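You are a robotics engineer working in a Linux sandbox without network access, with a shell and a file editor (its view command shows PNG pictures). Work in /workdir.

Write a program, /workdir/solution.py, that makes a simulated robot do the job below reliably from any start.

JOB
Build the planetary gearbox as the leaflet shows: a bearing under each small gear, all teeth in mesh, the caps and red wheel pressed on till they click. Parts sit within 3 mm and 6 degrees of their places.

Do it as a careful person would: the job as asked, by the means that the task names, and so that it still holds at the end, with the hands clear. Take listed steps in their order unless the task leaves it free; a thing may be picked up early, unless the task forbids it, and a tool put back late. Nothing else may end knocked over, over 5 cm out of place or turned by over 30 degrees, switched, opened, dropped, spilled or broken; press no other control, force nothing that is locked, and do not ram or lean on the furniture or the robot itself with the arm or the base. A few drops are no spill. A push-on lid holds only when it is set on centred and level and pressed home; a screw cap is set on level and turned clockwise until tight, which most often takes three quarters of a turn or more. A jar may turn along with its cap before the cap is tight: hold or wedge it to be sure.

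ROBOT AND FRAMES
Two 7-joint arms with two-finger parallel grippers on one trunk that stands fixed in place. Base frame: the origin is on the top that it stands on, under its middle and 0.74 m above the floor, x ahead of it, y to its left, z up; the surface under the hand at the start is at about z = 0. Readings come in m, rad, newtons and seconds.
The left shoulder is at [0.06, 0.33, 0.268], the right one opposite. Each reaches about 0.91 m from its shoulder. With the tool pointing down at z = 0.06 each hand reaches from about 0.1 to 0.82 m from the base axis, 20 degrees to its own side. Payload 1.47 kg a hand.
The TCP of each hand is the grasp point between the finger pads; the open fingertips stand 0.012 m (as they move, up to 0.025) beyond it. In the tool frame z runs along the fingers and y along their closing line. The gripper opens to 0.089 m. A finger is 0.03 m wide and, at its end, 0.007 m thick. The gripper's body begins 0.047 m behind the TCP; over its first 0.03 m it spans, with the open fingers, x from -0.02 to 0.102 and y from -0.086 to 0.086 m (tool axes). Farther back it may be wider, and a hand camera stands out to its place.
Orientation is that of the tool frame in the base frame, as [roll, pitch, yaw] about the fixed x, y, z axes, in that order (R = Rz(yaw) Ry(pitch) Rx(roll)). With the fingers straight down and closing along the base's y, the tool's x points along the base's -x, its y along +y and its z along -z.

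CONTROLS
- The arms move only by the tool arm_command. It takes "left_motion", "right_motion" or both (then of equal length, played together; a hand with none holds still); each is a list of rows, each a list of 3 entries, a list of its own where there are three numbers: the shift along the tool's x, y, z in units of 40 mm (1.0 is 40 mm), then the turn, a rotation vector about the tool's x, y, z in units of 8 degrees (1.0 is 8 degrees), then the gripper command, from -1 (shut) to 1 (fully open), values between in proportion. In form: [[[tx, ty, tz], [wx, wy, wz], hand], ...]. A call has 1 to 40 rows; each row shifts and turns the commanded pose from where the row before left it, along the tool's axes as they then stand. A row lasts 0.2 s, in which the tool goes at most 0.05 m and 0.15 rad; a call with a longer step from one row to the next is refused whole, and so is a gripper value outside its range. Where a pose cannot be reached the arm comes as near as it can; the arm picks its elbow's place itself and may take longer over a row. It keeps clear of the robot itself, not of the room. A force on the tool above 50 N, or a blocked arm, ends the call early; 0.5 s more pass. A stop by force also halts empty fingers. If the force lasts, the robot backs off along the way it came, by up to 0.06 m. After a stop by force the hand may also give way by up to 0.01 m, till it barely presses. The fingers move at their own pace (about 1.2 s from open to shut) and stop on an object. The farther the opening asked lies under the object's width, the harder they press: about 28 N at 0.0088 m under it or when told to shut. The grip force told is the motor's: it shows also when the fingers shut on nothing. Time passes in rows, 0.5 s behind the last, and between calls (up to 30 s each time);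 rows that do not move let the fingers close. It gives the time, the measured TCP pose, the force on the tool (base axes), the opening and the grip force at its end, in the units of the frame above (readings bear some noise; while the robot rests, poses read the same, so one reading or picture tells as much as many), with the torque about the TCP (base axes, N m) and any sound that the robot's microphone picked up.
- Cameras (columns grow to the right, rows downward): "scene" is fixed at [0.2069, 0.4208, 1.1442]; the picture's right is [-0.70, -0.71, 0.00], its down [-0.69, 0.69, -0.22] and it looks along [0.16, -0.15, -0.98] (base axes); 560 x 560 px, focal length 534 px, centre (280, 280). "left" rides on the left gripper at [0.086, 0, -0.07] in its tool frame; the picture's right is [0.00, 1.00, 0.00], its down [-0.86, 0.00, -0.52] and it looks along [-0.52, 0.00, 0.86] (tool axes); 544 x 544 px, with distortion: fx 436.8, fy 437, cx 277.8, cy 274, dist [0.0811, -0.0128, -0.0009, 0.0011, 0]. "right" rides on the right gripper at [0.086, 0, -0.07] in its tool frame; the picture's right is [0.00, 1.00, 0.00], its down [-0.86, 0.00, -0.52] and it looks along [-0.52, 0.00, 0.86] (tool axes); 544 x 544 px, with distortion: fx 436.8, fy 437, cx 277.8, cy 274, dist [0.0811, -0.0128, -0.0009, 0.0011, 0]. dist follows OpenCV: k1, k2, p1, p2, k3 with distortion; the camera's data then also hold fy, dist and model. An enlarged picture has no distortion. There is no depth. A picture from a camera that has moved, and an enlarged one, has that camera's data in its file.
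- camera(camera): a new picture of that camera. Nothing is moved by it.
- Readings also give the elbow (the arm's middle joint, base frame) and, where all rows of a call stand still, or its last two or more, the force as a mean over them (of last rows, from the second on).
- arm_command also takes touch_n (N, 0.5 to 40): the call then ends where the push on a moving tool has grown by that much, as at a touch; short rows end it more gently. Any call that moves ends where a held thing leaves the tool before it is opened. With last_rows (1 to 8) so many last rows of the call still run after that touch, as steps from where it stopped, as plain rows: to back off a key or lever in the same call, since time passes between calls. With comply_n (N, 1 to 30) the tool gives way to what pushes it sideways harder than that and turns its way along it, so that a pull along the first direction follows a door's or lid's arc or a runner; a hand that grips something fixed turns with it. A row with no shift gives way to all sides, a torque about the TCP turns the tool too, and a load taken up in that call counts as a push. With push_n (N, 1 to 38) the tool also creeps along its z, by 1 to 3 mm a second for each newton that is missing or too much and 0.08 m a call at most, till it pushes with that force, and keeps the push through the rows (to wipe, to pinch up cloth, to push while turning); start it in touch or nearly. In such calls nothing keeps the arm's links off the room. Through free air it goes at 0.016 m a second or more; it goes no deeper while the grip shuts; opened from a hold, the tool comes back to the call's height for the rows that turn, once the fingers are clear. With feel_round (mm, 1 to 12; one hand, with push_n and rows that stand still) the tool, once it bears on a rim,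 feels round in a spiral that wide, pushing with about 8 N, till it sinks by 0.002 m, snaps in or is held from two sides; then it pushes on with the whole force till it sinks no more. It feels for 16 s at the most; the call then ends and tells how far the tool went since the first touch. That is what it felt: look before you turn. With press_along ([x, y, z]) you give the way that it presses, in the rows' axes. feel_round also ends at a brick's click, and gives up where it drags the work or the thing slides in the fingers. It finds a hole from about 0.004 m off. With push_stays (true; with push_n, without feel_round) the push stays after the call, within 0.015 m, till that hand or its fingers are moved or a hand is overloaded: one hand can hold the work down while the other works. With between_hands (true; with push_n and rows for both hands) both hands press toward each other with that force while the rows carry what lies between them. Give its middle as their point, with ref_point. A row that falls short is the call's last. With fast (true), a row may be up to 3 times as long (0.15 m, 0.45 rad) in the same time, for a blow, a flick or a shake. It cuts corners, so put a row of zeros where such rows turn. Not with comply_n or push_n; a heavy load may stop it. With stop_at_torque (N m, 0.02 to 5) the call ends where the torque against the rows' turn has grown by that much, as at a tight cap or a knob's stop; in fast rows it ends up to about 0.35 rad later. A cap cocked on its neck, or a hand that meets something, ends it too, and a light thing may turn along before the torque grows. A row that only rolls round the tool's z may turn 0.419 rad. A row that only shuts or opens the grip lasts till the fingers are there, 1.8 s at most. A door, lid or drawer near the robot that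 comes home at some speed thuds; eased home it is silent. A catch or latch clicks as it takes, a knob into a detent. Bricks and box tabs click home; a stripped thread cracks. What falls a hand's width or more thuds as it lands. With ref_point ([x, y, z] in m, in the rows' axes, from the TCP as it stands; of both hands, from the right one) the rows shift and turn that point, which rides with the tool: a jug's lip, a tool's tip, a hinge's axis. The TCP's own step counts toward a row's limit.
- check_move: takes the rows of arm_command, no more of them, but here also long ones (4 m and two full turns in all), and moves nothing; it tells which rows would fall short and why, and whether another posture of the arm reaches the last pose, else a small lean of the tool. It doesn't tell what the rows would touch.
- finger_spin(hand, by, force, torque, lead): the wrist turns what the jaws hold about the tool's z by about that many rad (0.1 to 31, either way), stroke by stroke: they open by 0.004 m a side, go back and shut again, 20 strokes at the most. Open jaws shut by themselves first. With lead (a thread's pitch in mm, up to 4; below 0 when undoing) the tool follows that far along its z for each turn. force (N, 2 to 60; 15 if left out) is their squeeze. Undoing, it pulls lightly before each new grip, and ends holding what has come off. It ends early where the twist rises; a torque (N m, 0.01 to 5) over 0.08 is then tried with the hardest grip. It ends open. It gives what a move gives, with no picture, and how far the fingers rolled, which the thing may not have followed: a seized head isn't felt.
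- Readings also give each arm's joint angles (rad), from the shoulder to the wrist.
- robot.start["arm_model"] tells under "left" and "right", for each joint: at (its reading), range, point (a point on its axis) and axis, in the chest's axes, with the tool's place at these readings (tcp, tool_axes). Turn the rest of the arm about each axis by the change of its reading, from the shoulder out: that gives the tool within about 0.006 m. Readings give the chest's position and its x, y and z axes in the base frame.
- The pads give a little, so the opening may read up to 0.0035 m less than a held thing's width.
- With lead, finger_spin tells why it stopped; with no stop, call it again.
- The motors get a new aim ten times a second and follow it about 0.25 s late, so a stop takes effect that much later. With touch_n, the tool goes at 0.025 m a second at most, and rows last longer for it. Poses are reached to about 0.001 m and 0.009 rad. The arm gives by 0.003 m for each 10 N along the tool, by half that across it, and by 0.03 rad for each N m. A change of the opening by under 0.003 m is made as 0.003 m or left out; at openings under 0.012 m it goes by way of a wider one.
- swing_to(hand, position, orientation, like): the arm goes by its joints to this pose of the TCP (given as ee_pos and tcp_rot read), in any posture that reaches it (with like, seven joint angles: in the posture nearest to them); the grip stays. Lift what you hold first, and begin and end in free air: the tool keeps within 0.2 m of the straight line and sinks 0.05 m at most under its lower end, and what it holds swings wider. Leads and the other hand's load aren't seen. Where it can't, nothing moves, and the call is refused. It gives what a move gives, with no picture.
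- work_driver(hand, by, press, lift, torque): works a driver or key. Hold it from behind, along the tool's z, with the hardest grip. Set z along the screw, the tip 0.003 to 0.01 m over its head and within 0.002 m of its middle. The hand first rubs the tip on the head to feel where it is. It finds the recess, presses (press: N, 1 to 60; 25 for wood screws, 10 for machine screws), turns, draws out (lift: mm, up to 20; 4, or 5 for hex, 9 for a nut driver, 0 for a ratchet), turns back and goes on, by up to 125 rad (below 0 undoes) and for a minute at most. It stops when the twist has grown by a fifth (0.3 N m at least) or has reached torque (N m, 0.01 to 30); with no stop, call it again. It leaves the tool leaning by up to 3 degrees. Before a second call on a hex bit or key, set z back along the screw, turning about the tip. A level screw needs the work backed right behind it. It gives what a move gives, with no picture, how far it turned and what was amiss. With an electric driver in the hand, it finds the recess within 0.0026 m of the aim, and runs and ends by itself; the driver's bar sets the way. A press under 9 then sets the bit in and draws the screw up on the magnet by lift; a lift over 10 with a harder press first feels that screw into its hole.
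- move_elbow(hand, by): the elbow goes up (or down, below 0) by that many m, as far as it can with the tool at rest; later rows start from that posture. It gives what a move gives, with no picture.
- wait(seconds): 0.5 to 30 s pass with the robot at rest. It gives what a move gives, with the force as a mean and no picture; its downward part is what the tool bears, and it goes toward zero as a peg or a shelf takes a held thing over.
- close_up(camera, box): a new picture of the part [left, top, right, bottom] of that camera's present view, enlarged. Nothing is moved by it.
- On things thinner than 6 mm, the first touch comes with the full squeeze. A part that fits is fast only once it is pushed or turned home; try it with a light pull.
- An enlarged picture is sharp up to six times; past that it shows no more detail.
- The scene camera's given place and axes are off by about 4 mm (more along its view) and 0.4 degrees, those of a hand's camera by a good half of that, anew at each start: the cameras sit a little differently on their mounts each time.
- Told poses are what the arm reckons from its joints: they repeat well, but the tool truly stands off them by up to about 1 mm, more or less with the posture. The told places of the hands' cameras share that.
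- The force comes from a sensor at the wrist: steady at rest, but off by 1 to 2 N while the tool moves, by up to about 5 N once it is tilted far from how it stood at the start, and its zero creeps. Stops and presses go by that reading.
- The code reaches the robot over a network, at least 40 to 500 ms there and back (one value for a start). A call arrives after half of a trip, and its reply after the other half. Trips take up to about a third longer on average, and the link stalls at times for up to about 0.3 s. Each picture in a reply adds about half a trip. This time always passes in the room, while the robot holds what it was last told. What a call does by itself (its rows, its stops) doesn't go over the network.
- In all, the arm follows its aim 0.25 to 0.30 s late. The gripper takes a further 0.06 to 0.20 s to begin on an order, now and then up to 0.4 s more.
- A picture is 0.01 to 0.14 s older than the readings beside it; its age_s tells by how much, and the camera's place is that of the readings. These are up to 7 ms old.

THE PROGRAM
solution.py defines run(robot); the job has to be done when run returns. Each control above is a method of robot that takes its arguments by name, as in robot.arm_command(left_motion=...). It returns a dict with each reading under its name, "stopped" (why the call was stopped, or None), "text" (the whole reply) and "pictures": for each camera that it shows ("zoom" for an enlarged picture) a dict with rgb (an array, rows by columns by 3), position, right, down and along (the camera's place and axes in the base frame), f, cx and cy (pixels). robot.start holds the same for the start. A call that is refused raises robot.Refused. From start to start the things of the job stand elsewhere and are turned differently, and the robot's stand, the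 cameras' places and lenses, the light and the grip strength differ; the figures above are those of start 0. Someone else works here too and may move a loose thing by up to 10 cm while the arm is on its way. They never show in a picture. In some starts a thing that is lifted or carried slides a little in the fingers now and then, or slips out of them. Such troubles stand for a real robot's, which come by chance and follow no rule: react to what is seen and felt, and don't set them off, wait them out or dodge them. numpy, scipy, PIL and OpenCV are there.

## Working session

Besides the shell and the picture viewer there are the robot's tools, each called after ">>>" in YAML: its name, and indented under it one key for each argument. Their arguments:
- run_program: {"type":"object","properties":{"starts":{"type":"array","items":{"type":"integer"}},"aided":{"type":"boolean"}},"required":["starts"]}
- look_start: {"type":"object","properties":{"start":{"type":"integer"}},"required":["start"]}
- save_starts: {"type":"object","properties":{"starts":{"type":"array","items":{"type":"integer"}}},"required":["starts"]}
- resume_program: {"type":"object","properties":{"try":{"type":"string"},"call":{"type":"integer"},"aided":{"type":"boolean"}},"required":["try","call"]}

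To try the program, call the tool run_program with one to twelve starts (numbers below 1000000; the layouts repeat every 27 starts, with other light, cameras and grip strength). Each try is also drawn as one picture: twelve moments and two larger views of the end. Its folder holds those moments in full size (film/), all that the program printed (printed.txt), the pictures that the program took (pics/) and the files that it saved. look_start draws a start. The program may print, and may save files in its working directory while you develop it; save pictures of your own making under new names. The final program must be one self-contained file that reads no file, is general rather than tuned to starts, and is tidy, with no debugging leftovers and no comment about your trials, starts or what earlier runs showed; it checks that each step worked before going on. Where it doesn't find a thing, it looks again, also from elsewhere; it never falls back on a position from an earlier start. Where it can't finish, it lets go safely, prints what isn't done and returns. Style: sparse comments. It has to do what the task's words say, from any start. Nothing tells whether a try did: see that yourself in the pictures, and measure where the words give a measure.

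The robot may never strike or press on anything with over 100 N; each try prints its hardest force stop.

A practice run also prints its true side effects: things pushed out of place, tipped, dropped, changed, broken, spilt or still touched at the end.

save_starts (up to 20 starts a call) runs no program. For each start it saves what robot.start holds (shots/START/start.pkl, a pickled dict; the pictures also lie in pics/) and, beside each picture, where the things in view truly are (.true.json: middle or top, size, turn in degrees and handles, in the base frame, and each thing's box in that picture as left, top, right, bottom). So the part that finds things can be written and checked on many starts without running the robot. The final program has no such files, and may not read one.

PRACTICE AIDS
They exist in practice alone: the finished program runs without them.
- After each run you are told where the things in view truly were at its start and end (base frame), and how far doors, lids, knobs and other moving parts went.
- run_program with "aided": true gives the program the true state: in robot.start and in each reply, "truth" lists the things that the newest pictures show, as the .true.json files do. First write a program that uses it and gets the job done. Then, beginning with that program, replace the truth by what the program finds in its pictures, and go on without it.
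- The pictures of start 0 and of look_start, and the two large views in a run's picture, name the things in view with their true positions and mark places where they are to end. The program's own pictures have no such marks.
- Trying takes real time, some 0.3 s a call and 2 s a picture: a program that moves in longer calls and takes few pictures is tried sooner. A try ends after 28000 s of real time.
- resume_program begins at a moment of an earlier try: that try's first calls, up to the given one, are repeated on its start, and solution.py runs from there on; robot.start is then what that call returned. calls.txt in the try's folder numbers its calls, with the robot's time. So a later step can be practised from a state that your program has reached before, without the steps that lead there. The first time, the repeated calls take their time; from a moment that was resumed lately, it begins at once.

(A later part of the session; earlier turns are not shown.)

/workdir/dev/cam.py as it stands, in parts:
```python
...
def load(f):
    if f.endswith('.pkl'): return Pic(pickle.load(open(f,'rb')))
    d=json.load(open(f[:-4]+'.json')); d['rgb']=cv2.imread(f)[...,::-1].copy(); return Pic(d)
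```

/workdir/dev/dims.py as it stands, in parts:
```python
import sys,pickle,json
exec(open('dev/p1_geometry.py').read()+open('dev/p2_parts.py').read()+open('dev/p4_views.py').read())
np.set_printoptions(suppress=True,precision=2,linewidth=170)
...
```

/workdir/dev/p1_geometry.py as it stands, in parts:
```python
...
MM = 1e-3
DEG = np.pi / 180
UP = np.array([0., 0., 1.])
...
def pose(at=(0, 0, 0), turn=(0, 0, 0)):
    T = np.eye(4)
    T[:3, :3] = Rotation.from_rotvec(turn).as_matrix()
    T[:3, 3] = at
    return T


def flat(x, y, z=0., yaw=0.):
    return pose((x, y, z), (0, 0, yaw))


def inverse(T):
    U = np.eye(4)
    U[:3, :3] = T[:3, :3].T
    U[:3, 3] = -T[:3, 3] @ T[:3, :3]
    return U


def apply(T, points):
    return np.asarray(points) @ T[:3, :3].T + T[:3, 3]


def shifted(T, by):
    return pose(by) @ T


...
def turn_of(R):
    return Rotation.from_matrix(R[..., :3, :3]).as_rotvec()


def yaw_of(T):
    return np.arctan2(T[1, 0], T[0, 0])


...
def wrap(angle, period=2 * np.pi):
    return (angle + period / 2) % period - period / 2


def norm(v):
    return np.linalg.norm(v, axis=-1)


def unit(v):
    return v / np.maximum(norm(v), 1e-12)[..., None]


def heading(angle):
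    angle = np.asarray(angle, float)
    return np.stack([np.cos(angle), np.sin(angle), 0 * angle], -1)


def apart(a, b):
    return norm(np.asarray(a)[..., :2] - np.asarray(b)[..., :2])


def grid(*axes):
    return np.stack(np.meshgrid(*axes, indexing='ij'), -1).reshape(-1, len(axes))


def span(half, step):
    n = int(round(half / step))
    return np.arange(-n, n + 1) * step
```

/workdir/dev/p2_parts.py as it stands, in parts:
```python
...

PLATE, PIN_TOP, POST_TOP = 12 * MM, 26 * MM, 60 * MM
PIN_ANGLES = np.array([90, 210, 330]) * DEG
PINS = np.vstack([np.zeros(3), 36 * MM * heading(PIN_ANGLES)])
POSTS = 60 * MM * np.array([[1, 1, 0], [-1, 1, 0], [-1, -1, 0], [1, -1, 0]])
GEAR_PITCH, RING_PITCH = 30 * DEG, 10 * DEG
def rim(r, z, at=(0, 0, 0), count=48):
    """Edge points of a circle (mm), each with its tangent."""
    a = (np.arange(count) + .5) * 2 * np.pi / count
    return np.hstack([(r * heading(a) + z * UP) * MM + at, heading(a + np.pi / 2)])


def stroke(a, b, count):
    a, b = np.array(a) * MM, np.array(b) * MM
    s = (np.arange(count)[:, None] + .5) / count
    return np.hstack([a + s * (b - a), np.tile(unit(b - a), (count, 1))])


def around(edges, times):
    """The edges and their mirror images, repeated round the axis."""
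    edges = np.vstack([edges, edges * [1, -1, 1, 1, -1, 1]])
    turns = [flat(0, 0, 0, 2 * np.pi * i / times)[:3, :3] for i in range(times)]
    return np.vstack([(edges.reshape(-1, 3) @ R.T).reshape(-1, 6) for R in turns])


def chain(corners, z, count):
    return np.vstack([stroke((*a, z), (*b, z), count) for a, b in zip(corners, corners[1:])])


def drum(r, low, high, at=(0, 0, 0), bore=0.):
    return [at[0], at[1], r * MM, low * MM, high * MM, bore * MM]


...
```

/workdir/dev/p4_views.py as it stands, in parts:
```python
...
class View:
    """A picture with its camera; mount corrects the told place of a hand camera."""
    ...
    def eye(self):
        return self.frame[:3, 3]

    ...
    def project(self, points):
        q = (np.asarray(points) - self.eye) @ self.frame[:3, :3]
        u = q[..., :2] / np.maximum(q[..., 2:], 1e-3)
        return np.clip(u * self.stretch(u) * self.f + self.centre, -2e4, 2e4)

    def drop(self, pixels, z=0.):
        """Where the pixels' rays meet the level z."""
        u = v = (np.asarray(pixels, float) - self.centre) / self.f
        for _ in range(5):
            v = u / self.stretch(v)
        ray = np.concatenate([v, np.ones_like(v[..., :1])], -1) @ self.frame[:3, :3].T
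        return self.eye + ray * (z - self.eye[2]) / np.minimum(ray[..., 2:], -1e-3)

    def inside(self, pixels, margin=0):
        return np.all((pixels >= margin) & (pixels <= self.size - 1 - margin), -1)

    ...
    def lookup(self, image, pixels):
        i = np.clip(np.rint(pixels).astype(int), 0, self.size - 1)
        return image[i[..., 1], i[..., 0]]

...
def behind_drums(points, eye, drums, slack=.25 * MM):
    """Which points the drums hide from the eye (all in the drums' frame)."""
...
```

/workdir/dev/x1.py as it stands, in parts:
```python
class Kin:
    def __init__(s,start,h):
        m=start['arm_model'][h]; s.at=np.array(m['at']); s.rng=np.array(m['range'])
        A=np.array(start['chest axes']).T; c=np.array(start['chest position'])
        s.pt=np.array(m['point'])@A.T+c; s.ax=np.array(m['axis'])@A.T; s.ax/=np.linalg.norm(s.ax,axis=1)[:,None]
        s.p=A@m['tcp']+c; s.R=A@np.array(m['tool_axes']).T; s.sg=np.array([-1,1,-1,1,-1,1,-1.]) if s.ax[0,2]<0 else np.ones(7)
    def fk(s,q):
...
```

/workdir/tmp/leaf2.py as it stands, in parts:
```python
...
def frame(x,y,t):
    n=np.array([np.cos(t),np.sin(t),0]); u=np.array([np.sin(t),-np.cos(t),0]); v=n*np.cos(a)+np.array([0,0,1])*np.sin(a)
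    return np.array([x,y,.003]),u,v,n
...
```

```bash
cd /workdir
python3 - <<'E'
s=open('dev/p2_parts.py').read()
s=s.replace("12 * MM, 26 * MM, 60 * MM","10.3 * MM, 26.4 * MM, 59.8 * MM")
s+='''

def gear_teeth():
    return around(chain([(14.2, 1.89), (15.6, 2.12), (17, 2.1), (18.3, 1.65), (19.2, 1.2)], 14.05, 2), 12)


def gear_drums(bore):
    teeth = [drum(2.1, 0, 14, r * MM * heading(a)) for a in np.arange(12) * GEAR_PITCH for r in (15.5, 18.3)]
    return [drum(14.2, 0, 14, bore=bore)] + teeth


def base_shape():
    edges, studs = [around(stroke((75.05, 0, 10.3), (75.05, 62, 10.3), 10), 4)], []
    for p in PINS:
        edges += [rim(2.8, 26.4, p, 16), rim(3.8, 24.85, p, 16), rim(5.4, 13.35, p, 16)]
        studs.append(drum(3.8, 13.4, 24.9, p))
    for p in POSTS:
        edges += [rim(3, 59.75, p, 24), rim(4, 58.3, p, 24)]
        studs.append(drum(4, 10.3, 58.3, p))
    plate = [drum(17, 0, 10, p * MM) for p in grid(span(58, 19.3), span(58, 19.3))]
    return shape(edges, studs + plate, range(8))


def cover_shape():
    diagonal = heading(45 * DEG)
    spokes = [stroke(a * diagonal + (4.3, -4.3, 8), b * diagonal + (4.3, -4.3, 8), n)
              for a, b, n in ((15, 28, 3), (43, 74, 8))]
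    circles = [rim(41.05, 8, count=80), rim(30.9, 8, count=64), rim(14.1, 8, count=32)]
    circles += [rim(10.05, 8, p, 24) for p in POSTS]
    circles = np.vstack(circles)
    circles = circles[(abs(abs(circles[:, 0]) - abs(circles[:, 1])) > 9.5 * MM) | (norm(circles[:, :2]) > 85 * MM)]
    holes = [rim(6.6, 8, count=32)] + [rim(4.43, 8, p, 24) for p in POSTS]
    drums = [drum(41, 0, 8, bore=31), drum(14, 0, 8, bore=6.6)] + [drum(10, 0, 8, p, 4.4) for p in POSTS]
    drums += [drum(6.2, 0, 8, r * MM * unit(p)) for p in POSTS for r in np.arange(18, 74, 6)]
    return shape([circles, around(np.vstack(spokes), 4), *holes], drums)


def ring_shape():
    flanks = np.vstack([stroke((52.87, 1.23, 15.8), (57.22, 3.64, 15.8), 3),
                        stroke((57.22, 3.9, 15.8), (57.15, 4.7, 15.8), 1)])
    teeth = [drum(2, 0, 16, 54.6 * MM * heading(a)) for a in np.arange(36) * RING_PITCH]
    return shape([rim(66, 15.8, count=140), rim(66, 0, count=70), around(flanks, 36)], [drum(66, 0, 16, bore=57.3)] + teeth)


def wheel_shape():
    a = np.arange(129) * np.pi / 64
    outline = list((16.5 + .58 * np.cos(16 * a))[:, None] * heading(a)[:, :2])
    return shape([chain(outline, 18, 1), chain(outline, 0, 1)], [drum(16.5, 0, 18)])


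SHAPES = {
    'base': base_shape(),
    'bearing': shape([rim(11, 6.6), rim(10.57, 7), rim(9.29, 7), rim(5.7, 7), rim(4.36, 7), rim(3.95, 6.6), rim(11, .35)],
                     [drum(11, 0, 6.8, bore=4)]),
    'sun': shape([gear_teeth(), rim(10.25, 25.05), rim(11.47, 23.8), rim(11.47, 14.05), rim(4.8, 49.9), rim(5.98, 48.2),
                  rim(5.98, 25.05)],
                 [drum(11.47, 14, 24), drum(5.98, 24, 48.4), drum(4.8, 48, 49.9)] + gear_drums(0), (0, 1)),
    'planet': shape([gear_teeth(), rim(11.06, 25), rim(11.49, 24.55), rim(11.49, 14.05), rim(5.44, 25), rim(4.9, 24.5)],
                    [drum(11.49, 14, 24.8, bore=4.9)] + gear_drums(4.9), (0,)),
    'ring': ring_shape(),
    'spacer': shape([rim(8, 29), rim(8, 0), rim(5.4, 29), rim(4.37, 28.3)], [drum(8, 0, 29, bore=4.4)], (0,)),
    'cover': cover_shape(),
    'cap': shape([rim(8.95, 1.2), rim(7.5, 15.8)], [drum(9, 1, 13), drum(7.5, 0, 15.8)], (0,)),
    'wheel': wheel_shape(),
    'mug': shape([rim(42, 95)], [drum(44, 0, 95)]),
}


@dataclass
class Kind:
    """count and colour; the turn after which it looks the same; where and how wide it is gripped (m)."""
    count: int
    colour: str
    pitch: float = 0.
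    width: float = 0.
    tips: float = 0.


KINDS = {
    'base': Kind(1, 'grey', 90 * DEG),
    'bearing': Kind(4, 'red', 0, .022, .001),
    'sun': Kind(1, 'yellow', GEAR_PITCH, .023, .0157),
    'planet': Kind(3, 'blue', GEAR_PITCH, .023, .0157),
    'ring': Kind(1, 'orange', RING_PITCH, .0155, .005),
    'spacer': Kind(4, 'black', 0, .016, .010),
    'cover': Kind(1, 'white', 90 * DEG, .082, .0005),
    'cap': Kind(4, 'green', 0, .018, .0025),
    'wheel': Kind(1, 'red', 22.5 * DEG, .034, .003),
    'mug': Kind(0, 'green'),
}
RACK_HEIGHT, REST_HEIGHT = 12 * MM, 10 * MM


@dataclass(eq=False)
class Thing:
    """doubt: the size of a pixel (m) in the picture that placed it."""
    kind: str
    pose: np.ndarray
    doubt: float = 0.

    @property
    def shape(self):
        return SHAPES[self.kind]

    @property
    def middle(self):
        return apply(self.pose, self.shape.height / 2 * UP)
'''
open('dev/p2_parts.py','w').write(s)
E
cat > dev/p3_arms.py <<'E'


# ---------------------------------------------------------------- the robot's shape and reach

WIDE_OPEN = .0889
DOWN = pose(turn=(0, np.pi, 0))
MAST = np.array([drum(50, 0, 40), drum(42, 40, 85)] + [drum(34, 80, 105, (x, 0)) for x in span(.056, .028)])
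POLE = np.array([[-.01 - .25 * h, 0, .1 + h, .026] for h in np.arange(0, .72, .03)] + [[-.17, 0, .88, .13]])


def tip_reach(gap):
    """How far the fingertips stand beyond the TCP."""
    return np.sqrt(.055 ** 2 - (gap / 2 - .009) ** 2) - .0297


def tool_at(tips, yaw, pitch=0., gap=0.):
    """The tool's pose with its fingertips' middle at tips and its camera side toward yaw."""
    return pose(tips, yaw * UP) @ pose(turn=(np.pi, 0, 0)) @ pose(turn=(0, pitch, 0)) @ pose(-tip_reach(gap) * UP)


def finger_boxes(gap):
    tip, y = tip_reach(gap), gap / 2
    return np.array([[(-.016, y, tip - .06), (.016, y + .015, tip)], [(-.016, -y - .015, tip - .06), (.016, -y, tip)]])


def gripper_balls(gap):
    """Rows of x, y, z, radius in the tool frame."""
    tip, y = tip_reach(gap), gap / 2
    across = span(.012, .004)
    finger = [(x, y + .0035, tip - h, .0036) for x in across for h in (.0036, .008)]
    finger += [(x, y + .007, tip - h, .0074) for x in span(.009, .0045) for h in np.arange(.015, .05, .007)]
    knuckle = np.array([0, .061 + .36 * (gap - .02), -.045 - .36 * (gap - .02), .011])
    finger += list(np.linspace((0, y + .01, tip - .05, .014), knuckle - (0, .008, 0, 0), 5))
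    body = [(0, y, z, r) for y in (.012, .03) for z, r in ((-.073, .031), (-.1, .034), (-.135, .038))]
    half = np.array(finger + body)
    rest = [(.093, 0, -.084, .023), (.068, 0, -.105, .011), (.05, 0, -.117, .011), (-.042, 0, -.094, .022),
            (-.042, 0, -.112, .022), (0, 0, -.175, .05)]
    return np.vstack([half, half * [1, -1, 1, 1], rest])


def shape_balls(form):
    """Small balls on the outside of a shape."""
    rims = [rim(max(r / MM - 2, .1), z / MM, (x, y, 0), max(int(r / MM), 1))[:, :3]
            for x, y, r, low, high, _ in form.drums for z in (low + .002, high - .002)]
    points = np.vstack(rims)
    return np.c_[points, np.full(len(points), .002)]


def carried(T, balls):
    """The balls at each of the poses T."""
    at = balls[:, :3] @ np.swapaxes(T[..., :3, :3], -1, -2) + T[..., None, :3, 3]
    return np.concatenate([at, np.broadcast_to(balls[:, 3:], at.shape[:-1] + (1,))], -1)


class Chain:
    """One arm's kinematics, for many postures at once."""

    def __init__(self, start, hand):
        model = start['arm_model'][hand]
        chest = pose(start['chest position'])
        chest[:3, :3] = np.transpose(start['chest axes'])
        self.zero, self.limits = np.array(model['at']), np.array(model['range'])
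        self.points, self.axes = apply(chest, model['point']), unit(np.array(model['axis']) @ chest[:3, :3].T)
        self.tool = chest @ pose(model['tcp'], turn_of(np.transpose(model['tool_axes'])))
        self.signs = np.where(np.arange(7) % 2, 1, np.sign(self.axes[0, 2]))
        self.shoulder = self.points[0]

    def forward(self, q):
        """Tool poses, and each joint's point and axis."""
        T = np.tile(np.eye(4), (len(q), 1, 1))
        points, axes = [], []
        for point, axis, angle in zip(self.points, self.axes, (q - self.zero).T):
            points.append(T[:, :3, :3] @ point + T[:, :3, 3])
            axes.append(T[:, :3, :3] @ axis)
            joint = np.tile(np.eye(4), (len(q), 1, 1))
            joint[:, :3, :3] = Rotation.from_rotvec(angle[:, None] * axis).as_matrix()
            joint[:, :3, 3] = point - joint[:, :3, :3] @ point
            T = T @ joint
        return T @ self.tool, np.stack(points, 1), np.stack(axes, 1)

    def solve(self, tools):
        """Elbow-up postures for the tool poses, and which of them are comfortably within range."""
        tools = np.asarray(tools)
        out = tools[:, :3, 3] - .247 * tools[:, :3, 2] - self.shoulder
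        azimuth = np.arctan2(out[:, 1], out[:, 0])
        q = np.tile([0, 0, 0, 2.1, 0, 1.2, 0], (len(tools), 1))
        q[:, 0], q[:, 6] = azimuth, wrap(azimuth - np.arctan2(tools[:, 1, 0], tools[:, 0, 0]))
        q *= self.signs
        for _ in range(18):
            T, points, axes = self.forward(q)
            error = np.c_[tools[:, :3, 3] - T[:, :3, 3], turn_of(tools[:, :3, :3] @ np.swapaxes(T[:, :3, :3], 1, 2))]
            J = np.concatenate([np.cross(axes, T[:, None, :3, 3] - points), axes], -1)
            J[:, 2] = 0
            step = (J @ np.linalg.solve(np.swapaxes(J, 1, 2) @ J + 2e-5 * np.eye(6), error[..., None]))[..., 0]
            q += step / np.maximum(abs(step).max(1, keepdims=True) / .4, 1)
        q[:, 6] = wrap(q[:, 6])
        room = np.minimum(q - self.limits[:, 0], self.limits[:, 1] - q)
        fine = (norm(error) < 3e-4) & (room > [.1, .1, 0, .015, .1, .1, .2]).all(1) & (q[:, 3] > .62) & (q[:, 5] > .25)
        return q, fine

    def balls(self, q):
        """Balls that cover the links from the shoulder to the wrist."""
        _, p, a = self.forward(q)
        foot = lambda point, i: p[:, i] + a[:, i] * ((point - p[:, i]) * a[:, i]).sum(-1, keepdims=True)
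        corners = [p[:, 1], p[:, 2], p[:, 3], foot(p[:, 3], 4), p[:, 5], foot(p[:, 5], 6), p[:, 6]]
        links = ((0, 1, 5, .075), (1, 2, 1, .085), (2, 3, 1, .07), (3, 4, 7, .06), (4, 5, 2, .055), (5, 6, 2, .047))
        return np.stack([np.c_[corners[i] + s * (corners[j] - corners[i]), np.full(len(q), r)]
                         for i, j, n, r in links for s in np.arange(1, n + 1) / n], 1)

    def column(self):
        return np.array([drum(66, 0, 14, self.shoulder), drum(53, 0, 200, self.shoulder), drum(75, 170, 330, self.shoulder),
                         drum(26, 0, 55, self.shoulder - (.085, 0, 0))])


def gap_to_drums(balls, drums):
    """For each pose, the least distance of its balls to the drums."""
    r = apart(balls[..., None, :], drums)
    side = np.maximum(r - drums[:, 2], np.where(drums[:, 5] > 0, drums[:, 5] - r, -1))
    rise = np.maximum(balls[..., 2:3] - drums[:, 4], drums[:, 3] - balls[..., 2:3])
    distance = np.hypot(side.clip(0), rise.clip(0)) + np.maximum(side, rise).clip(None, 0)
    return (distance.min(-1) - balls[..., 3]).min(-1)


def gap_to_balls(balls, others):
    return (norm(balls[..., None, :3] - others[:, :3]) - others[:, 3] - balls[..., 3:]).min((-1, -2))


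def gap_to_things(balls, things):
    least = np.full(len(balls), 1.)
    for thing in things:
        reach = np.hypot(thing.shape.radius, thing.shape.height / 2) + .03
        near = norm(balls[..., :3] - thing.middle) - balls[..., 3] < reach
        poses, which = near.any(1), near.any(0)
        if poses.any():
            local = balls[poses][:, which]
            local = np.concatenate([apply(inverse(thing.pose), local[..., :3]), local[..., 3:]], -1)
            least[poses] = np.minimum(least[poses], gap_to_drums(local, thing.shape.drums))
    return least


LEAFLET_LEAN = 60 * DEG


class Room:
    """What stands fixed. The leaflet's frame has x toward the wall behind it and y to its left."""

    def __init__(self, leaflet, chains):
        self.leaflet, self.chains = leaflet, chains
        self.drums = np.vstack([MAST] + [c.column() for c in chains.values()])

    def local(self, points):
        return apply(inverse(self.leaflet), points)

    def gap_to_leaflet(self, points):
        x, y, z = np.moveaxis(self.local(points), -1, 0)
        out = np.stack([abs(y) - .215, z * np.cos(LEAFLET_LEAN) - x * np.sin(LEAFLET_LEAN) - .004, z - .265, x - .21], -1)
        return norm(out.clip(0)) + out.max(-1).clip(None, 0)

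    def gap(self, hand, links, gripper):
        balls = np.concatenate([links, gripper], 1)
        x, y, _ = np.moveaxis(self.local(balls[..., :3]), -1, 0)
        fixed = np.minimum(self.gap_to_leaflet(balls[..., :3]), .27 - .12 * abs(y) - x) - balls[..., 3]
        others = np.vstack([MAST] + [c.column() for h, c in self.chains.items() if h != hand])
        return np.min([fixed.min(1), gap_to_drums(links, others), gap_to_drums(gripper, self.drums),
                       gap_to_balls(balls, POLE), (links[..., 2] - links[..., 3]).min(1)], 0)

    def on_table(self, points):
        x, y, _ = np.moveaxis(self.local(points), -1, 0)
        return (x > -.62) & (x < .2) & (abs(y) < .72)

    def in_sight(self, eye, points, balls):
        """Which points no leaflet, column, mast or link (balls) hides from the eye."""
        balls = np.vstack([balls, POLE])
        way = eye - points
        share = np.clip(((balls[:, :3] - points[:, None]) * way[:, None]).sum(-1) / (way * way).sum(-1)[:, None], 0, 1)
        free = (norm(points[:, None] + share[..., None] * way[:, None] - balls[:, :3]) > balls[:, 3]).all(1)
        steps = np.minimum(np.arange(0, .28, .02)[:, None, None] / way[:, 2:], 1)
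        free &= (self.gap_to_leaflet(points + steps * way) > .006).all(0)
        return free & ~behind_drums(points + MM * UP, eye, self.drums)
E
cat > dev/p5_finding.py <<'E'


# ---------------------------------------------------------------- finding things in wide pictures

# The leaflet's figures: across and up the sheet (mm), and how dark and how red each is.
FIGURES = [(-148, 213, 1.2, 0), (-49, 209, .55, 0), (51, 209, .5, 0), (150, 211, .7, -.3),
           (-147, 127, .7, .45), (-48, 119, .45, .1), (51, 119, .4, .05), (150, 117, .4, .1),
           (-150, 34, .45, .25), (-23, 45, .9, .25), (127, 43, .9, .3)]


def log_colours(rgb, blur):
    """Per pixel: red over green, blue over green, and brightness, all as logarithms."""
    logs = np.log(cv2.GaussianBlur(rgb.astype(np.float32), (0, 0), blur) + 6)
    return np.stack([logs[..., 0] - logs[..., 1], logs[..., 2] - logs[..., 1], logs.max(-1)], -1)


def leaflet_marks():
    """Points on the leaflet: each figure's middle and the bare paper left and right of it."""
    sheet = np.array([[(u + side, v) for side in (0, -46, 46)] for u, v, _, _ in FIGURES]) * MM
    across, up = np.moveaxis(sheet, -1, 0)
    return np.stack([up * np.cos(LEAFLET_LEAN), -across, .003 + up * np.sin(LEAFLET_LEAN)], -1)


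def find_leaflet(views):
    """The leaflet's pose and how many figures bear it out."""
    marks, looks = leaflet_marks(), np.array(FIGURES)[:, 2:]
    layers = []
    for view in views:
        scale = view.f / norm(view.eye - (.5, 0, .1))
        blurred = [cv2.GaussianBlur(view.rgb.astype(np.float32), (0, 0), r * scale) + 6 for r in (.009, .003)]
        layers.append([np.log(np.stack([b[..., 0], b[..., 1], b[..., 2]], -1)) for b in blurred])

    def score(places, yaw):
        points = apply(flat(0, 0, 0, yaw), marks) + np.c_[places, np.zeros(len(places))][:, None, None]
        total = np.zeros((len(places), len(FIGURES)))
        for view, (soft, sharp) in zip(views, layers):
            pixels = view.project(points)
            figure, paper = view.lookup(soft, pixels[:, :, 0]), view.lookup(sharp, pixels[:, :, 1:])
            ink = paper.mean(2) - figure
            dark, red = ink[..., 1], ink[..., 1] - ink[..., 0]
            misfit = ((np.log(dark.clip(.02) / looks[:, 0]) / .5) ** 2 + ((red - looks[:, 1]) / .17) ** 2
                      + ((paper[:, :, 0, 1] - paper[:, :, 1, 1]) / .25) ** 2
                      + ((paper[..., 0] - paper[..., 2]).max(2) - .35).clip(0) ** 2 / .1 ** 2)
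            total += np.exp(-.5 * misfit) * view.inside(pixels).all(-1)
        return np.sqrt(total).sum(1)

    def best(xs, ys, turns):
        places = grid(xs, ys)
        scores = np.array([score(places, yaw) for yaw in turns])
        i, j = np.unravel_index(scores.argmax(), scores.shape)
        return scores[i, j], *places[j], turns[i]

    rough = sorted((best(np.arange(.2, .8, .0125), span(.5, .0125), [yaw]) for yaw in span(120, 4) * DEG), reverse=True)
    support, x, y, yaw = max(best(x + span(.015, .003), y + span(.015, .003), yaw + span(4, 1) * DEG)
                             for _, x, y, yaw in rough[:6])
    return flat(x, y, 0, yaw), support


def wood_colour(colours):
    red, blue, _ = colours.T
    woody = (red > .08) & (red < .45) & (blue < -.22) & (blue > -.6)
    return np.median(colours[woody], 0) if woody.sum() > 300 else None


def colour_masks(colours):
    """colours: as from log_colours, less those of the table's wood."""
    red, blue, light = np.moveaxis(colours, -1, 0)
    plain = (red > -.4) & (red < -.07) & (blue > .17) & (blue < .6)
    return {
        'wood': (abs(red) < .13) & (blue < .14) & (blue > -.2) & (light > -.8),
        'blue': (red < -.42) & (blue > .55),
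        'yellow': (red < .22) & (red > -.3) & (blue < -.55),
        'orange': (red > .16) & (blue < -.1 - .1 * red) & (blue > -1.1 - red),
        'green': (red < -.5) & (blue < .36),
        'red': (red > .25) & (blue > -.1 - .1 * red) & (light > -1.2),
        'black': (light < -.9) & (abs(red) < .35) & (blue > -.2) & (blue < .5),
        'grey': plain & (light < -.3) & (light > -1.4),
        'white': plain & (light > -.3),
    }


SILHOUETTES = {
    'bearing': [drum(9.3, 6.5, 7)],
    'sun': [drum(18.5, 0, 14), drum(11.5, 14, 25), drum(6, 25, 50)],
    'planet': [drum(18.5, 0, 14), drum(11.5, 14, 25)],
    'ring': [drum(6, 0, 16, .06 * heading(a)) for a in np.arange(72) * 5 * DEG],
    'cover': [*SHAPES['cover'].drums[1:]] + [drum(5, 0, 8, .036 * heading(a)) for a in np.arange(36) * 10 * DEG],
    'base': SHAPES['base'].drums[8:],
}


def silhouette(view, kind, T):
    mask = np.zeros(view.rgb.shape[:2], np.uint8)
    circle = heading(np.arange(12) * 30 * DEG)
    for x, y, r, low, high, _ in SILHOUETTES.get(kind, SHAPES[kind].drums):
        corners = view.project(apply(T, np.vstack([(x, y, z) + r * circle for z in (low, high)])))
        cv2.fillConvexPoly(mask, cv2.convexHull(np.rint(corners * 4).astype(np.int32)), 1, shift=2)
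    return mask


def centroid(mask):
    m = cv2.moments(mask, True)
    return np.array([m['m10'], m['m01']]) / max(m['m00'], 1)


def match_blob(view, blob, kind, T):
    """Slides a thing over the table till its silhouette covers the blob; gives the overlap and the pose."""
    level = apply(T, SHAPES[kind].height / 2 * UP)
    goal = view.drop(centroid(blob), level[2])
    T = shifted(T, goal - level)
    drawn = silhouette(view, kind, T)
    if not .4 < drawn.sum() / blob.sum() < 2.5:
        return 0., T
    T = shifted(T, goal - view.drop(centroid(drawn), level[2]))
    drawn = silhouette(view, kind, T)
    return (drawn & blob).sum() / (drawn | blob).sum(), T


def resting_poses(kind):
    """The ways in which a thing may stand on the table."""
    if kind in ('base', 'cover'):
        return [flat(0, 0, .008 * (kind == 'cover'), yaw) for yaw in np.arange(0, 90, 6) * DEG]
    return [flat(0, 0, RACK_HEIGHT * (kind == 'bearing'))]


def spot_things(view, masks, clear):
    """The things that show whole within the clear part of a picture."""
    found = []
    border = cv2.dilate((~clear).astype(np.uint8), np.ones((3, 3), np.uint8), borderValue=1) > 0
    for colour in {kind.colour for kind in KINDS.values()}:
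        mask = masks[colour].astype(np.uint8)
        if colour in ('grey', 'white', 'black', 'orange'):
            mask = cv2.morphologyEx(mask, cv2.MORPH_OPEN, np.ones((3, 3), np.uint8))
        count, labels, stats, middles = cv2.connectedComponentsWithStats(mask & clear)
        for i in range(1, count):
            size = stats[i, cv2.CC_STAT_AREA] / view.scale(view.drop(middles[i])) ** 2
            if stats[i, cv2.CC_STAT_AREA] < 14 or size < (.002 if colour in ('grey', 'white', 'orange') else 6e-5):
                continue
            blob = (labels == i).astype(np.uint8)
            if colour not in ('white', 'orange'):
                cv2.drawContours(blob, cv2.findContours(blob, cv2.RETR_EXTERNAL, cv2.CHAIN_APPROX_SIMPLE)[0], -1, 1, -1)
            outline = cv2.morphologyEx(blob, cv2.MORPH_GRADIENT, np.ones((3, 3), np.uint8)) > 0
            if border[outline].mean() > (.15 if size > .002 else .02):
                continue
            overlap, T, kind = max(((*match_blob(view, blob, kind, T), kind) for kind in KINDS
                                    if KINDS[kind].colour == colour for T in resting_poses(kind)), key=lambda m: m[0])
            if overlap > {'cover': .5, 'bearing': .5, 'ring': .55, 'base': .72}.get(kind, .6):
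                found.append(Thing(kind, T, 1 / view.scale(T[:3, 3]) / overlap ** 2))
    return found
E
cat > tmp/t_leaf.py <<'E'
for f in ('p1_geometry','p2_parts','p3_arms','p4_views','p5_finding'): exec(open(f'dev/{f}.py').read())
import pickle,json,time
leaf=pickle.load(open('dev/leaf.pkl','rb'))
for s in range(27):
    d=pickle.load(open(f'shots/{s}/start.pkl','rb')); t=time.time()
    L,sup=find_leaflet([View(p) for p in d['pictures'].values()])
    print(s,((L[:2,3]-leaf[s][:2])*1e3).round(0),round(wrap(yaw_of(L)-leaf[s][2])/DEG,1),round(sup,1),round(time.time()-t,1),end=' | ')
E
python3 tmp/t_leaf.py
```

```text
0 [-2. -1.] -2.0 10.3 3.4 | 1 [ 5. -6.] -4.0 9.8 3.2 | 2 [9. 7.] -3.0 10.3 3.4 | 3 [ 55. -58.] -2.0 9.3 3.2 | 4 [5. 1.] 1.0 9.9 3.4 | 5 [ 8. -4.] 1.0 8.8 3.3 | 6 [ 3. -6.] -3.0 7.4 3.3 | 7 [ 9. -0.] -2.0 6.3 3.3 | 8 [  6. -10.] 0.0 10.1 3.5 | 9 [5. 8.] 1.0 11.0 3.3 | 10 [4. 7.] 1.0 5.9 3.4 | 11 [  2. -17.] -1.0 9.5 3.3 | 12 [ 3. -2.] -2.0 8.9 3.3 | 13 [0. 4.] -5.0 9.7 3.4 | 14 [12. -1.] 0.0 9.3 3.4 | 15 [-4. -3.] -1.0 9.7 3.4 | 16 [-1.  2.] 1.0 12.2 3.9 | 17 [5. 5.] -2.0 10.5 3.5 | 18 [ 4. -0.] -2.0 9.9 3.5 | 19 [13.  7.] -1.0 10.6 3.2 | 20 [-1.  1.] -1.0 10.7 3.0 | 21 [5. 0.] -2.0 11.0 3.1 | 22 [-3.  7.] -3.0 11.4 3.3 | 23 [  1. -14.] 1.0 8.2 3.1 | 24 [3. 4.] -2.0 12.0 3.2 | 25 [3. 2.] -2.0 7.9 3.2 | 26 [ 9. -3.] 0.0 11.7 3.3 | 
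```

```bash
cd /workdir; ls; ls dev tmp runs; cat dev/p1_geometry.py dev/p2_parts.py
```

```text
dev
pics
runs
shots
solution.py
start0
tmp
dev:
cam.py
dims.py
leaf.pkl
mont.py
p1_geometry.py
p2_parts.py
p3_arms.py
p4_views.py
p5_finding.py
x0.py
x1.py

runs:
003_start16
004_start16
005_start16
006_start22
007_start16

tmp:
a.png
c.py
col.py
d_base0.png
d_base1.png
d_base2.png
d_base3.png
d_base4.png
d_base5.png
d_base6.png
d_base7.png
d_bearing0.png
d_bearing1.png
d_bearing2.png
d_cap0.png
d_cap1.png
d_cover0.png
d_cover1.png
d_cover2.png
d_planet0.png
d_planet1.png
d_planet2.png
d_ring0.png
d_ring1.png
d_ring2.png
d_spacer0.png
d_spacer1.png
d_sun0.png
d_sun1.png
d_sun2.png
d_wheel0.png
d_wheel1.png
g.py
lay.png
lay.py
leaf.py
leaf2.py
leafT.png
rect.py
scenes0.png
scenes1.png
scenes2.png
t_leaf.py
"""Builds the planetary gearbox: bearings, sun, planets, ring, spacers, cover, caps, drive wheel."""
import itertools
from dataclasses import dataclass

import cv2
import numpy as np
from scipy.optimize import least_squares
from scipy.spatial.transform import Rotation

MM = 1e-3
DEG = np.pi / 180
UP = np.array([0., 0., 1.])
HANDS = ('left', 'right')


class Trouble(Exception):
    """A step went wrong in a way that another attempt may mend."""


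# ---------------------------------------------------------------- poses

def pose(at=(0, 0, 0), turn=(0, 0, 0)):
    T = np.eye(4)
    T[:3, :3] = Rotation.from_rotvec(turn).as_matrix()
    T[:3, 3] = at
    return T


def flat(x, y, z=0., yaw=0.):
    return pose((x, y, z), (0, 0, yaw))


def inverse(T):
    U = np.eye(4)
    U[:3, :3] = T[:3, :3].T
    U[:3, 3] = -T[:3, 3] @ T[:3, :3]
    return U


def apply(T, points):
    return np.asarray(points) @ T[:3, :3].T + T[:3, 3]


def shifted(T, by):
    return pose(by) @ T


def raised(T, by):
    return shifted(T, by * UP)


def turned(T, turn, about=None):
    about = T[:3, 3] if about is None else about
    return pose(about, turn) @ shifted(T, -np.asarray(about))


def turn_of(R):
    return Rotation.from_matrix(R[..., :3, :3]).as_rotvec()


def yaw_of(T):
    return np.arctan2(T[1, 0], T[0, 0])


def lean_of(T):
    return np.arccos(np.clip(T[2, 2], -1, 1))


def wrap(angle, period=2 * np.pi):
    return (angle + period / 2) % period - period / 2


def norm(v):
    return np.linalg.norm(v, axis=-1)


def unit(v):
    return v / np.maximum(norm(v), 1e-12)[..., None]


def heading(angle):
    angle = np.asarray(angle, float)
    return np.stack([np.cos(angle), np.sin(angle), 0 * angle], -1)


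def apart(a, b):
    return norm(np.asarray(a)[..., :2] - np.asarray(b)[..., :2])


def grid(*axes):
    return np.stack(np.meshgrid(*axes, indexing='ij'), -1).reshape(-1, len(axes))


def span(half, step):
    n = int(round(half / step))
    return np.arange(-n, n + 1) * step


# ---------------------------------------------------------------- the parts

PLATE, PIN_TOP, POST_TOP = 10.3 * MM, 26.4 * MM, 59.8 * MM
PIN_ANGLES = np.array([90, 210, 330]) * DEG
PINS = np.vstack([np.zeros(3), 36 * MM * heading(PIN_ANGLES)])
POSTS = 60 * MM * np.array([[1, 1, 0], [-1, 1, 0], [-1, -1, 0], [1, -1, 0]])
GEAR_PITCH, RING_PITCH = 30 * DEG, 10 * DEG


def rim(r, z, at=(0, 0, 0), count=48):
    """Edge points of a circle (mm), each with its tangent."""
    a = (np.arange(count) + .5) * 2 * np.pi / count
    return np.hstack([(r * heading(a) + z * UP) * MM + at, heading(a + np.pi / 2)])


def stroke(a, b, count):
    a, b = np.array(a) * MM, np.array(b) * MM
    s = (np.arange(count)[:, None] + .5) / count
    return np.hstack([a + s * (b - a), np.tile(unit(b - a), (count, 1))])


def around(edges, times):
    """The edges and their mirror images, repeated round the axis."""
    edges = np.vstack([edges, edges * [1, -1, 1, 1, -1, 1]])
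    turns = [flat(0, 0, 0, 2 * np.pi * i / times)[:3, :3] for i in range(times)]
    return np.vstack([(edges.reshape(-1, 3) @ R.T).reshape(-1, 6) for R in turns])


def chain(corners, z, count):
    return np.vstack([stroke((*a, z), (*b, z), count) for a, b in zip(corners, corners[1:])])


def drum(r, low, high, at=(0, 0, 0), bore=0.):
    return [at[0], at[1], r * MM, low * MM, high * MM, bore * MM]


@dataclass
class Shape:
    """Edges to fit, drums that hide them, and the drums whose sides show as lines."""
    edges: np.ndarray
    drums: np.ndarray
    sides: np.ndarray

    @property
    def radius(self):
        return (norm(self.drums[:, :2]) + self.drums[:, 2]).max()

    @property
    def height(self):
        return self.drums[:, 4].max()


def shape(edges, drums, sides=()):
    drums = np.array(drums)
    return Shape(np.vstack(edges), drums, drums[list(sides)])


def gear_teeth():
    return around(chain([(14.2, 1.89), (15.6, 2.12), (17, 2.1), (18.3, 1.65), (19.2, 1.2)], 14.05, 2), 12)


def gear_drums(bore):
    teeth = [drum(2.1, 0, 14, r * MM * heading(a)) for a in np.arange(12) * GEAR_PITCH for r in (15.5, 18.3)]
    return [drum(14.2, 0, 14, bore=bore)] + teeth


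def base_shape():
    edges, studs = [around(stroke((75.05, 0, 10.3), (75.05, 62, 10.3), 10), 4)], []
    for p in PINS:
        edges += [rim(2.8, 26.4, p, 16), rim(3.8, 24.85, p, 16), rim(5.4, 13.35, p, 16)]
        studs.append(drum(3.8, 13.4, 24.9, p))
    for p in POSTS:
        edges += [rim(3, 59.75, p, 24), rim(4, 58.3, p, 24)]
        studs.append(drum(4, 10.3, 58.3, p))
    plate = [drum(17, 0, 10, p * MM) for p in grid(span(58, 19.3), span(58, 19.3))]
    return shape(edges, studs + plate, range(8))


def cover_shape():
    diagonal = heading(45 * DEG)
    spokes = [stroke(a * diagonal + (4.3, -4.3, 8), b * diagonal + (4.3, -4.3, 8), n)
              for a, b, n in ((15, 28, 3), (43, 74, 8))]
    circles = [rim(41.05, 8, count=80), rim(30.9, 8, count=64), rim(14.1, 8, count=32)]
    circles += [rim(10.05, 8, p, 24) for p in POSTS]
    circles = np.vstack(circles)
    circles = circles[(abs(abs(circles[:, 0]) - abs(circles[:, 1])) > 9.5 * MM) | (norm(circles[:, :2]) > 85 * MM)]
    holes = [rim(6.6, 8, count=32)] + [rim(4.43, 8, p, 24) for p in POSTS]
    drums = [drum(41, 0, 8, bore=31), drum(14, 0, 8, bore=6.6)] + [drum(10, 0, 8, p, 4.4) for p in POSTS]
    drums += [drum(6.2, 0, 8, r * MM * unit(p)) for p in POSTS for r in np.arange(18, 74, 6)]
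    return shape([circles, around(np.vstack(spokes), 4), *holes], drums)


def ring_shape():
    flanks = np.vstack([stroke((52.87, 1.23, 15.8), (57.22, 3.64, 15.8), 3),
                        stroke((57.22, 3.9, 15.8), (57.15, 4.7, 15.8), 1)])
    teeth = [drum(2, 0, 16, 54.6 * MM * heading(a)) for a in np.arange(36) * RING_PITCH]
    return shape([rim(66, 15.8, count=140), rim(66, 0, count=70), around(flanks, 36)], [drum(66, 0, 16, bore=57.3)] + teeth)


def wheel_shape():
    a = np.arange(129) * np.pi / 64
    outline = list((16.5 + .58 * np.cos(16 * a))[:, None] * heading(a)[:, :2])
    return shape([chain(outline, 18, 1), chain(outline, 0, 1)], [drum(16.5, 0, 18)])


SHAPES = {
    'base': base_shape(),
    'bearing': shape([rim(11, 6.6), rim(10.57, 7), rim(9.29, 7), rim(5.7, 7), rim(4.36, 7), rim(3.95, 6.6), rim(11, .35)],
                     [drum(11, 0, 6.8, bore=4)]),
    'sun': shape([gear_teeth(), rim(10.25, 25.05), rim(11.47, 23.8), rim(11.47, 14.05), rim(4.8, 49.9), rim(5.98, 48.2),
                  rim(5.98, 25.05)],
                 [drum(11.47, 14, 24), drum(5.98, 24, 48.4), drum(4.8, 48, 49.9)] + gear_drums(0), (0, 1)),
    'planet': shape([gear_teeth(), rim(11.06, 25), rim(11.49, 24.55), rim(11.49, 14.05), rim(5.44, 25), rim(4.9, 24.5)],
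                    [drum(11.49, 14, 24.8, bore=4.9)] + gear_drums(4.9), (0,)),
    'ring': ring_shape(),
    'spacer': shape([rim(8, 29), rim(8, 0), rim(5.4, 29), rim(4.37, 28.3)], [drum(8, 0, 29, bore=4.4)], (0,)),
    'cover': cover_shape(),
    'cap': shape([rim(8.95, 1.2), rim(7.5, 15.8)], [drum(9, 1, 13), drum(7.5, 0, 15.8)], (0,)),
    'wheel': wheel_shape(),
    'mug': shape([rim(42, 95)], [drum(44, 0, 95)]),
}


@dataclass
class Kind:
    """count and colour; the turn after which it looks the same; where and how wide it is gripped (m)."""
    count: int
    colour: str
    pitch: float = 0.
    width: float = 0.
    tips: float = 0.


KINDS = {
    'base': Kind(1, 'grey', 90 * DEG),
    'bearing': Kind(4, 'red', 0, .022, .001),
    'sun': Kind(1, 'yellow', GEAR_PITCH, .023, .0157),
    'planet': Kind(3, 'blue', GEAR_PITCH, .023, .0157),
    'ring': Kind(1, 'orange', RING_PITCH, .0155, .005),
    'spacer': Kind(4, 'black', 0, .016, .010),
    'cover': Kind(1, 'white', 90 * DEG, .082, .0005),
    'cap': Kind(4, 'green', 0, .018, .0025),
    'wheel': Kind(1, 'red', 22.5 * DEG, .034, .003),
    'mug': Kind(0, 'green'),
}
RACK_HEIGHT, REST_HEIGHT = 12 * MM, 10 * MM


@dataclass(eq=False)
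class Thing:
    """doubt: the size of a pixel (m) in the picture that placed it."""
    kind: str
    pose: np.ndarray
    doubt: float = 0.

    @property
    def shape(self):
        return SHAPES[self.kind]

    @property
    def middle(self):
        return apply(self.pose, self.shape.height / 2 * UP)
```

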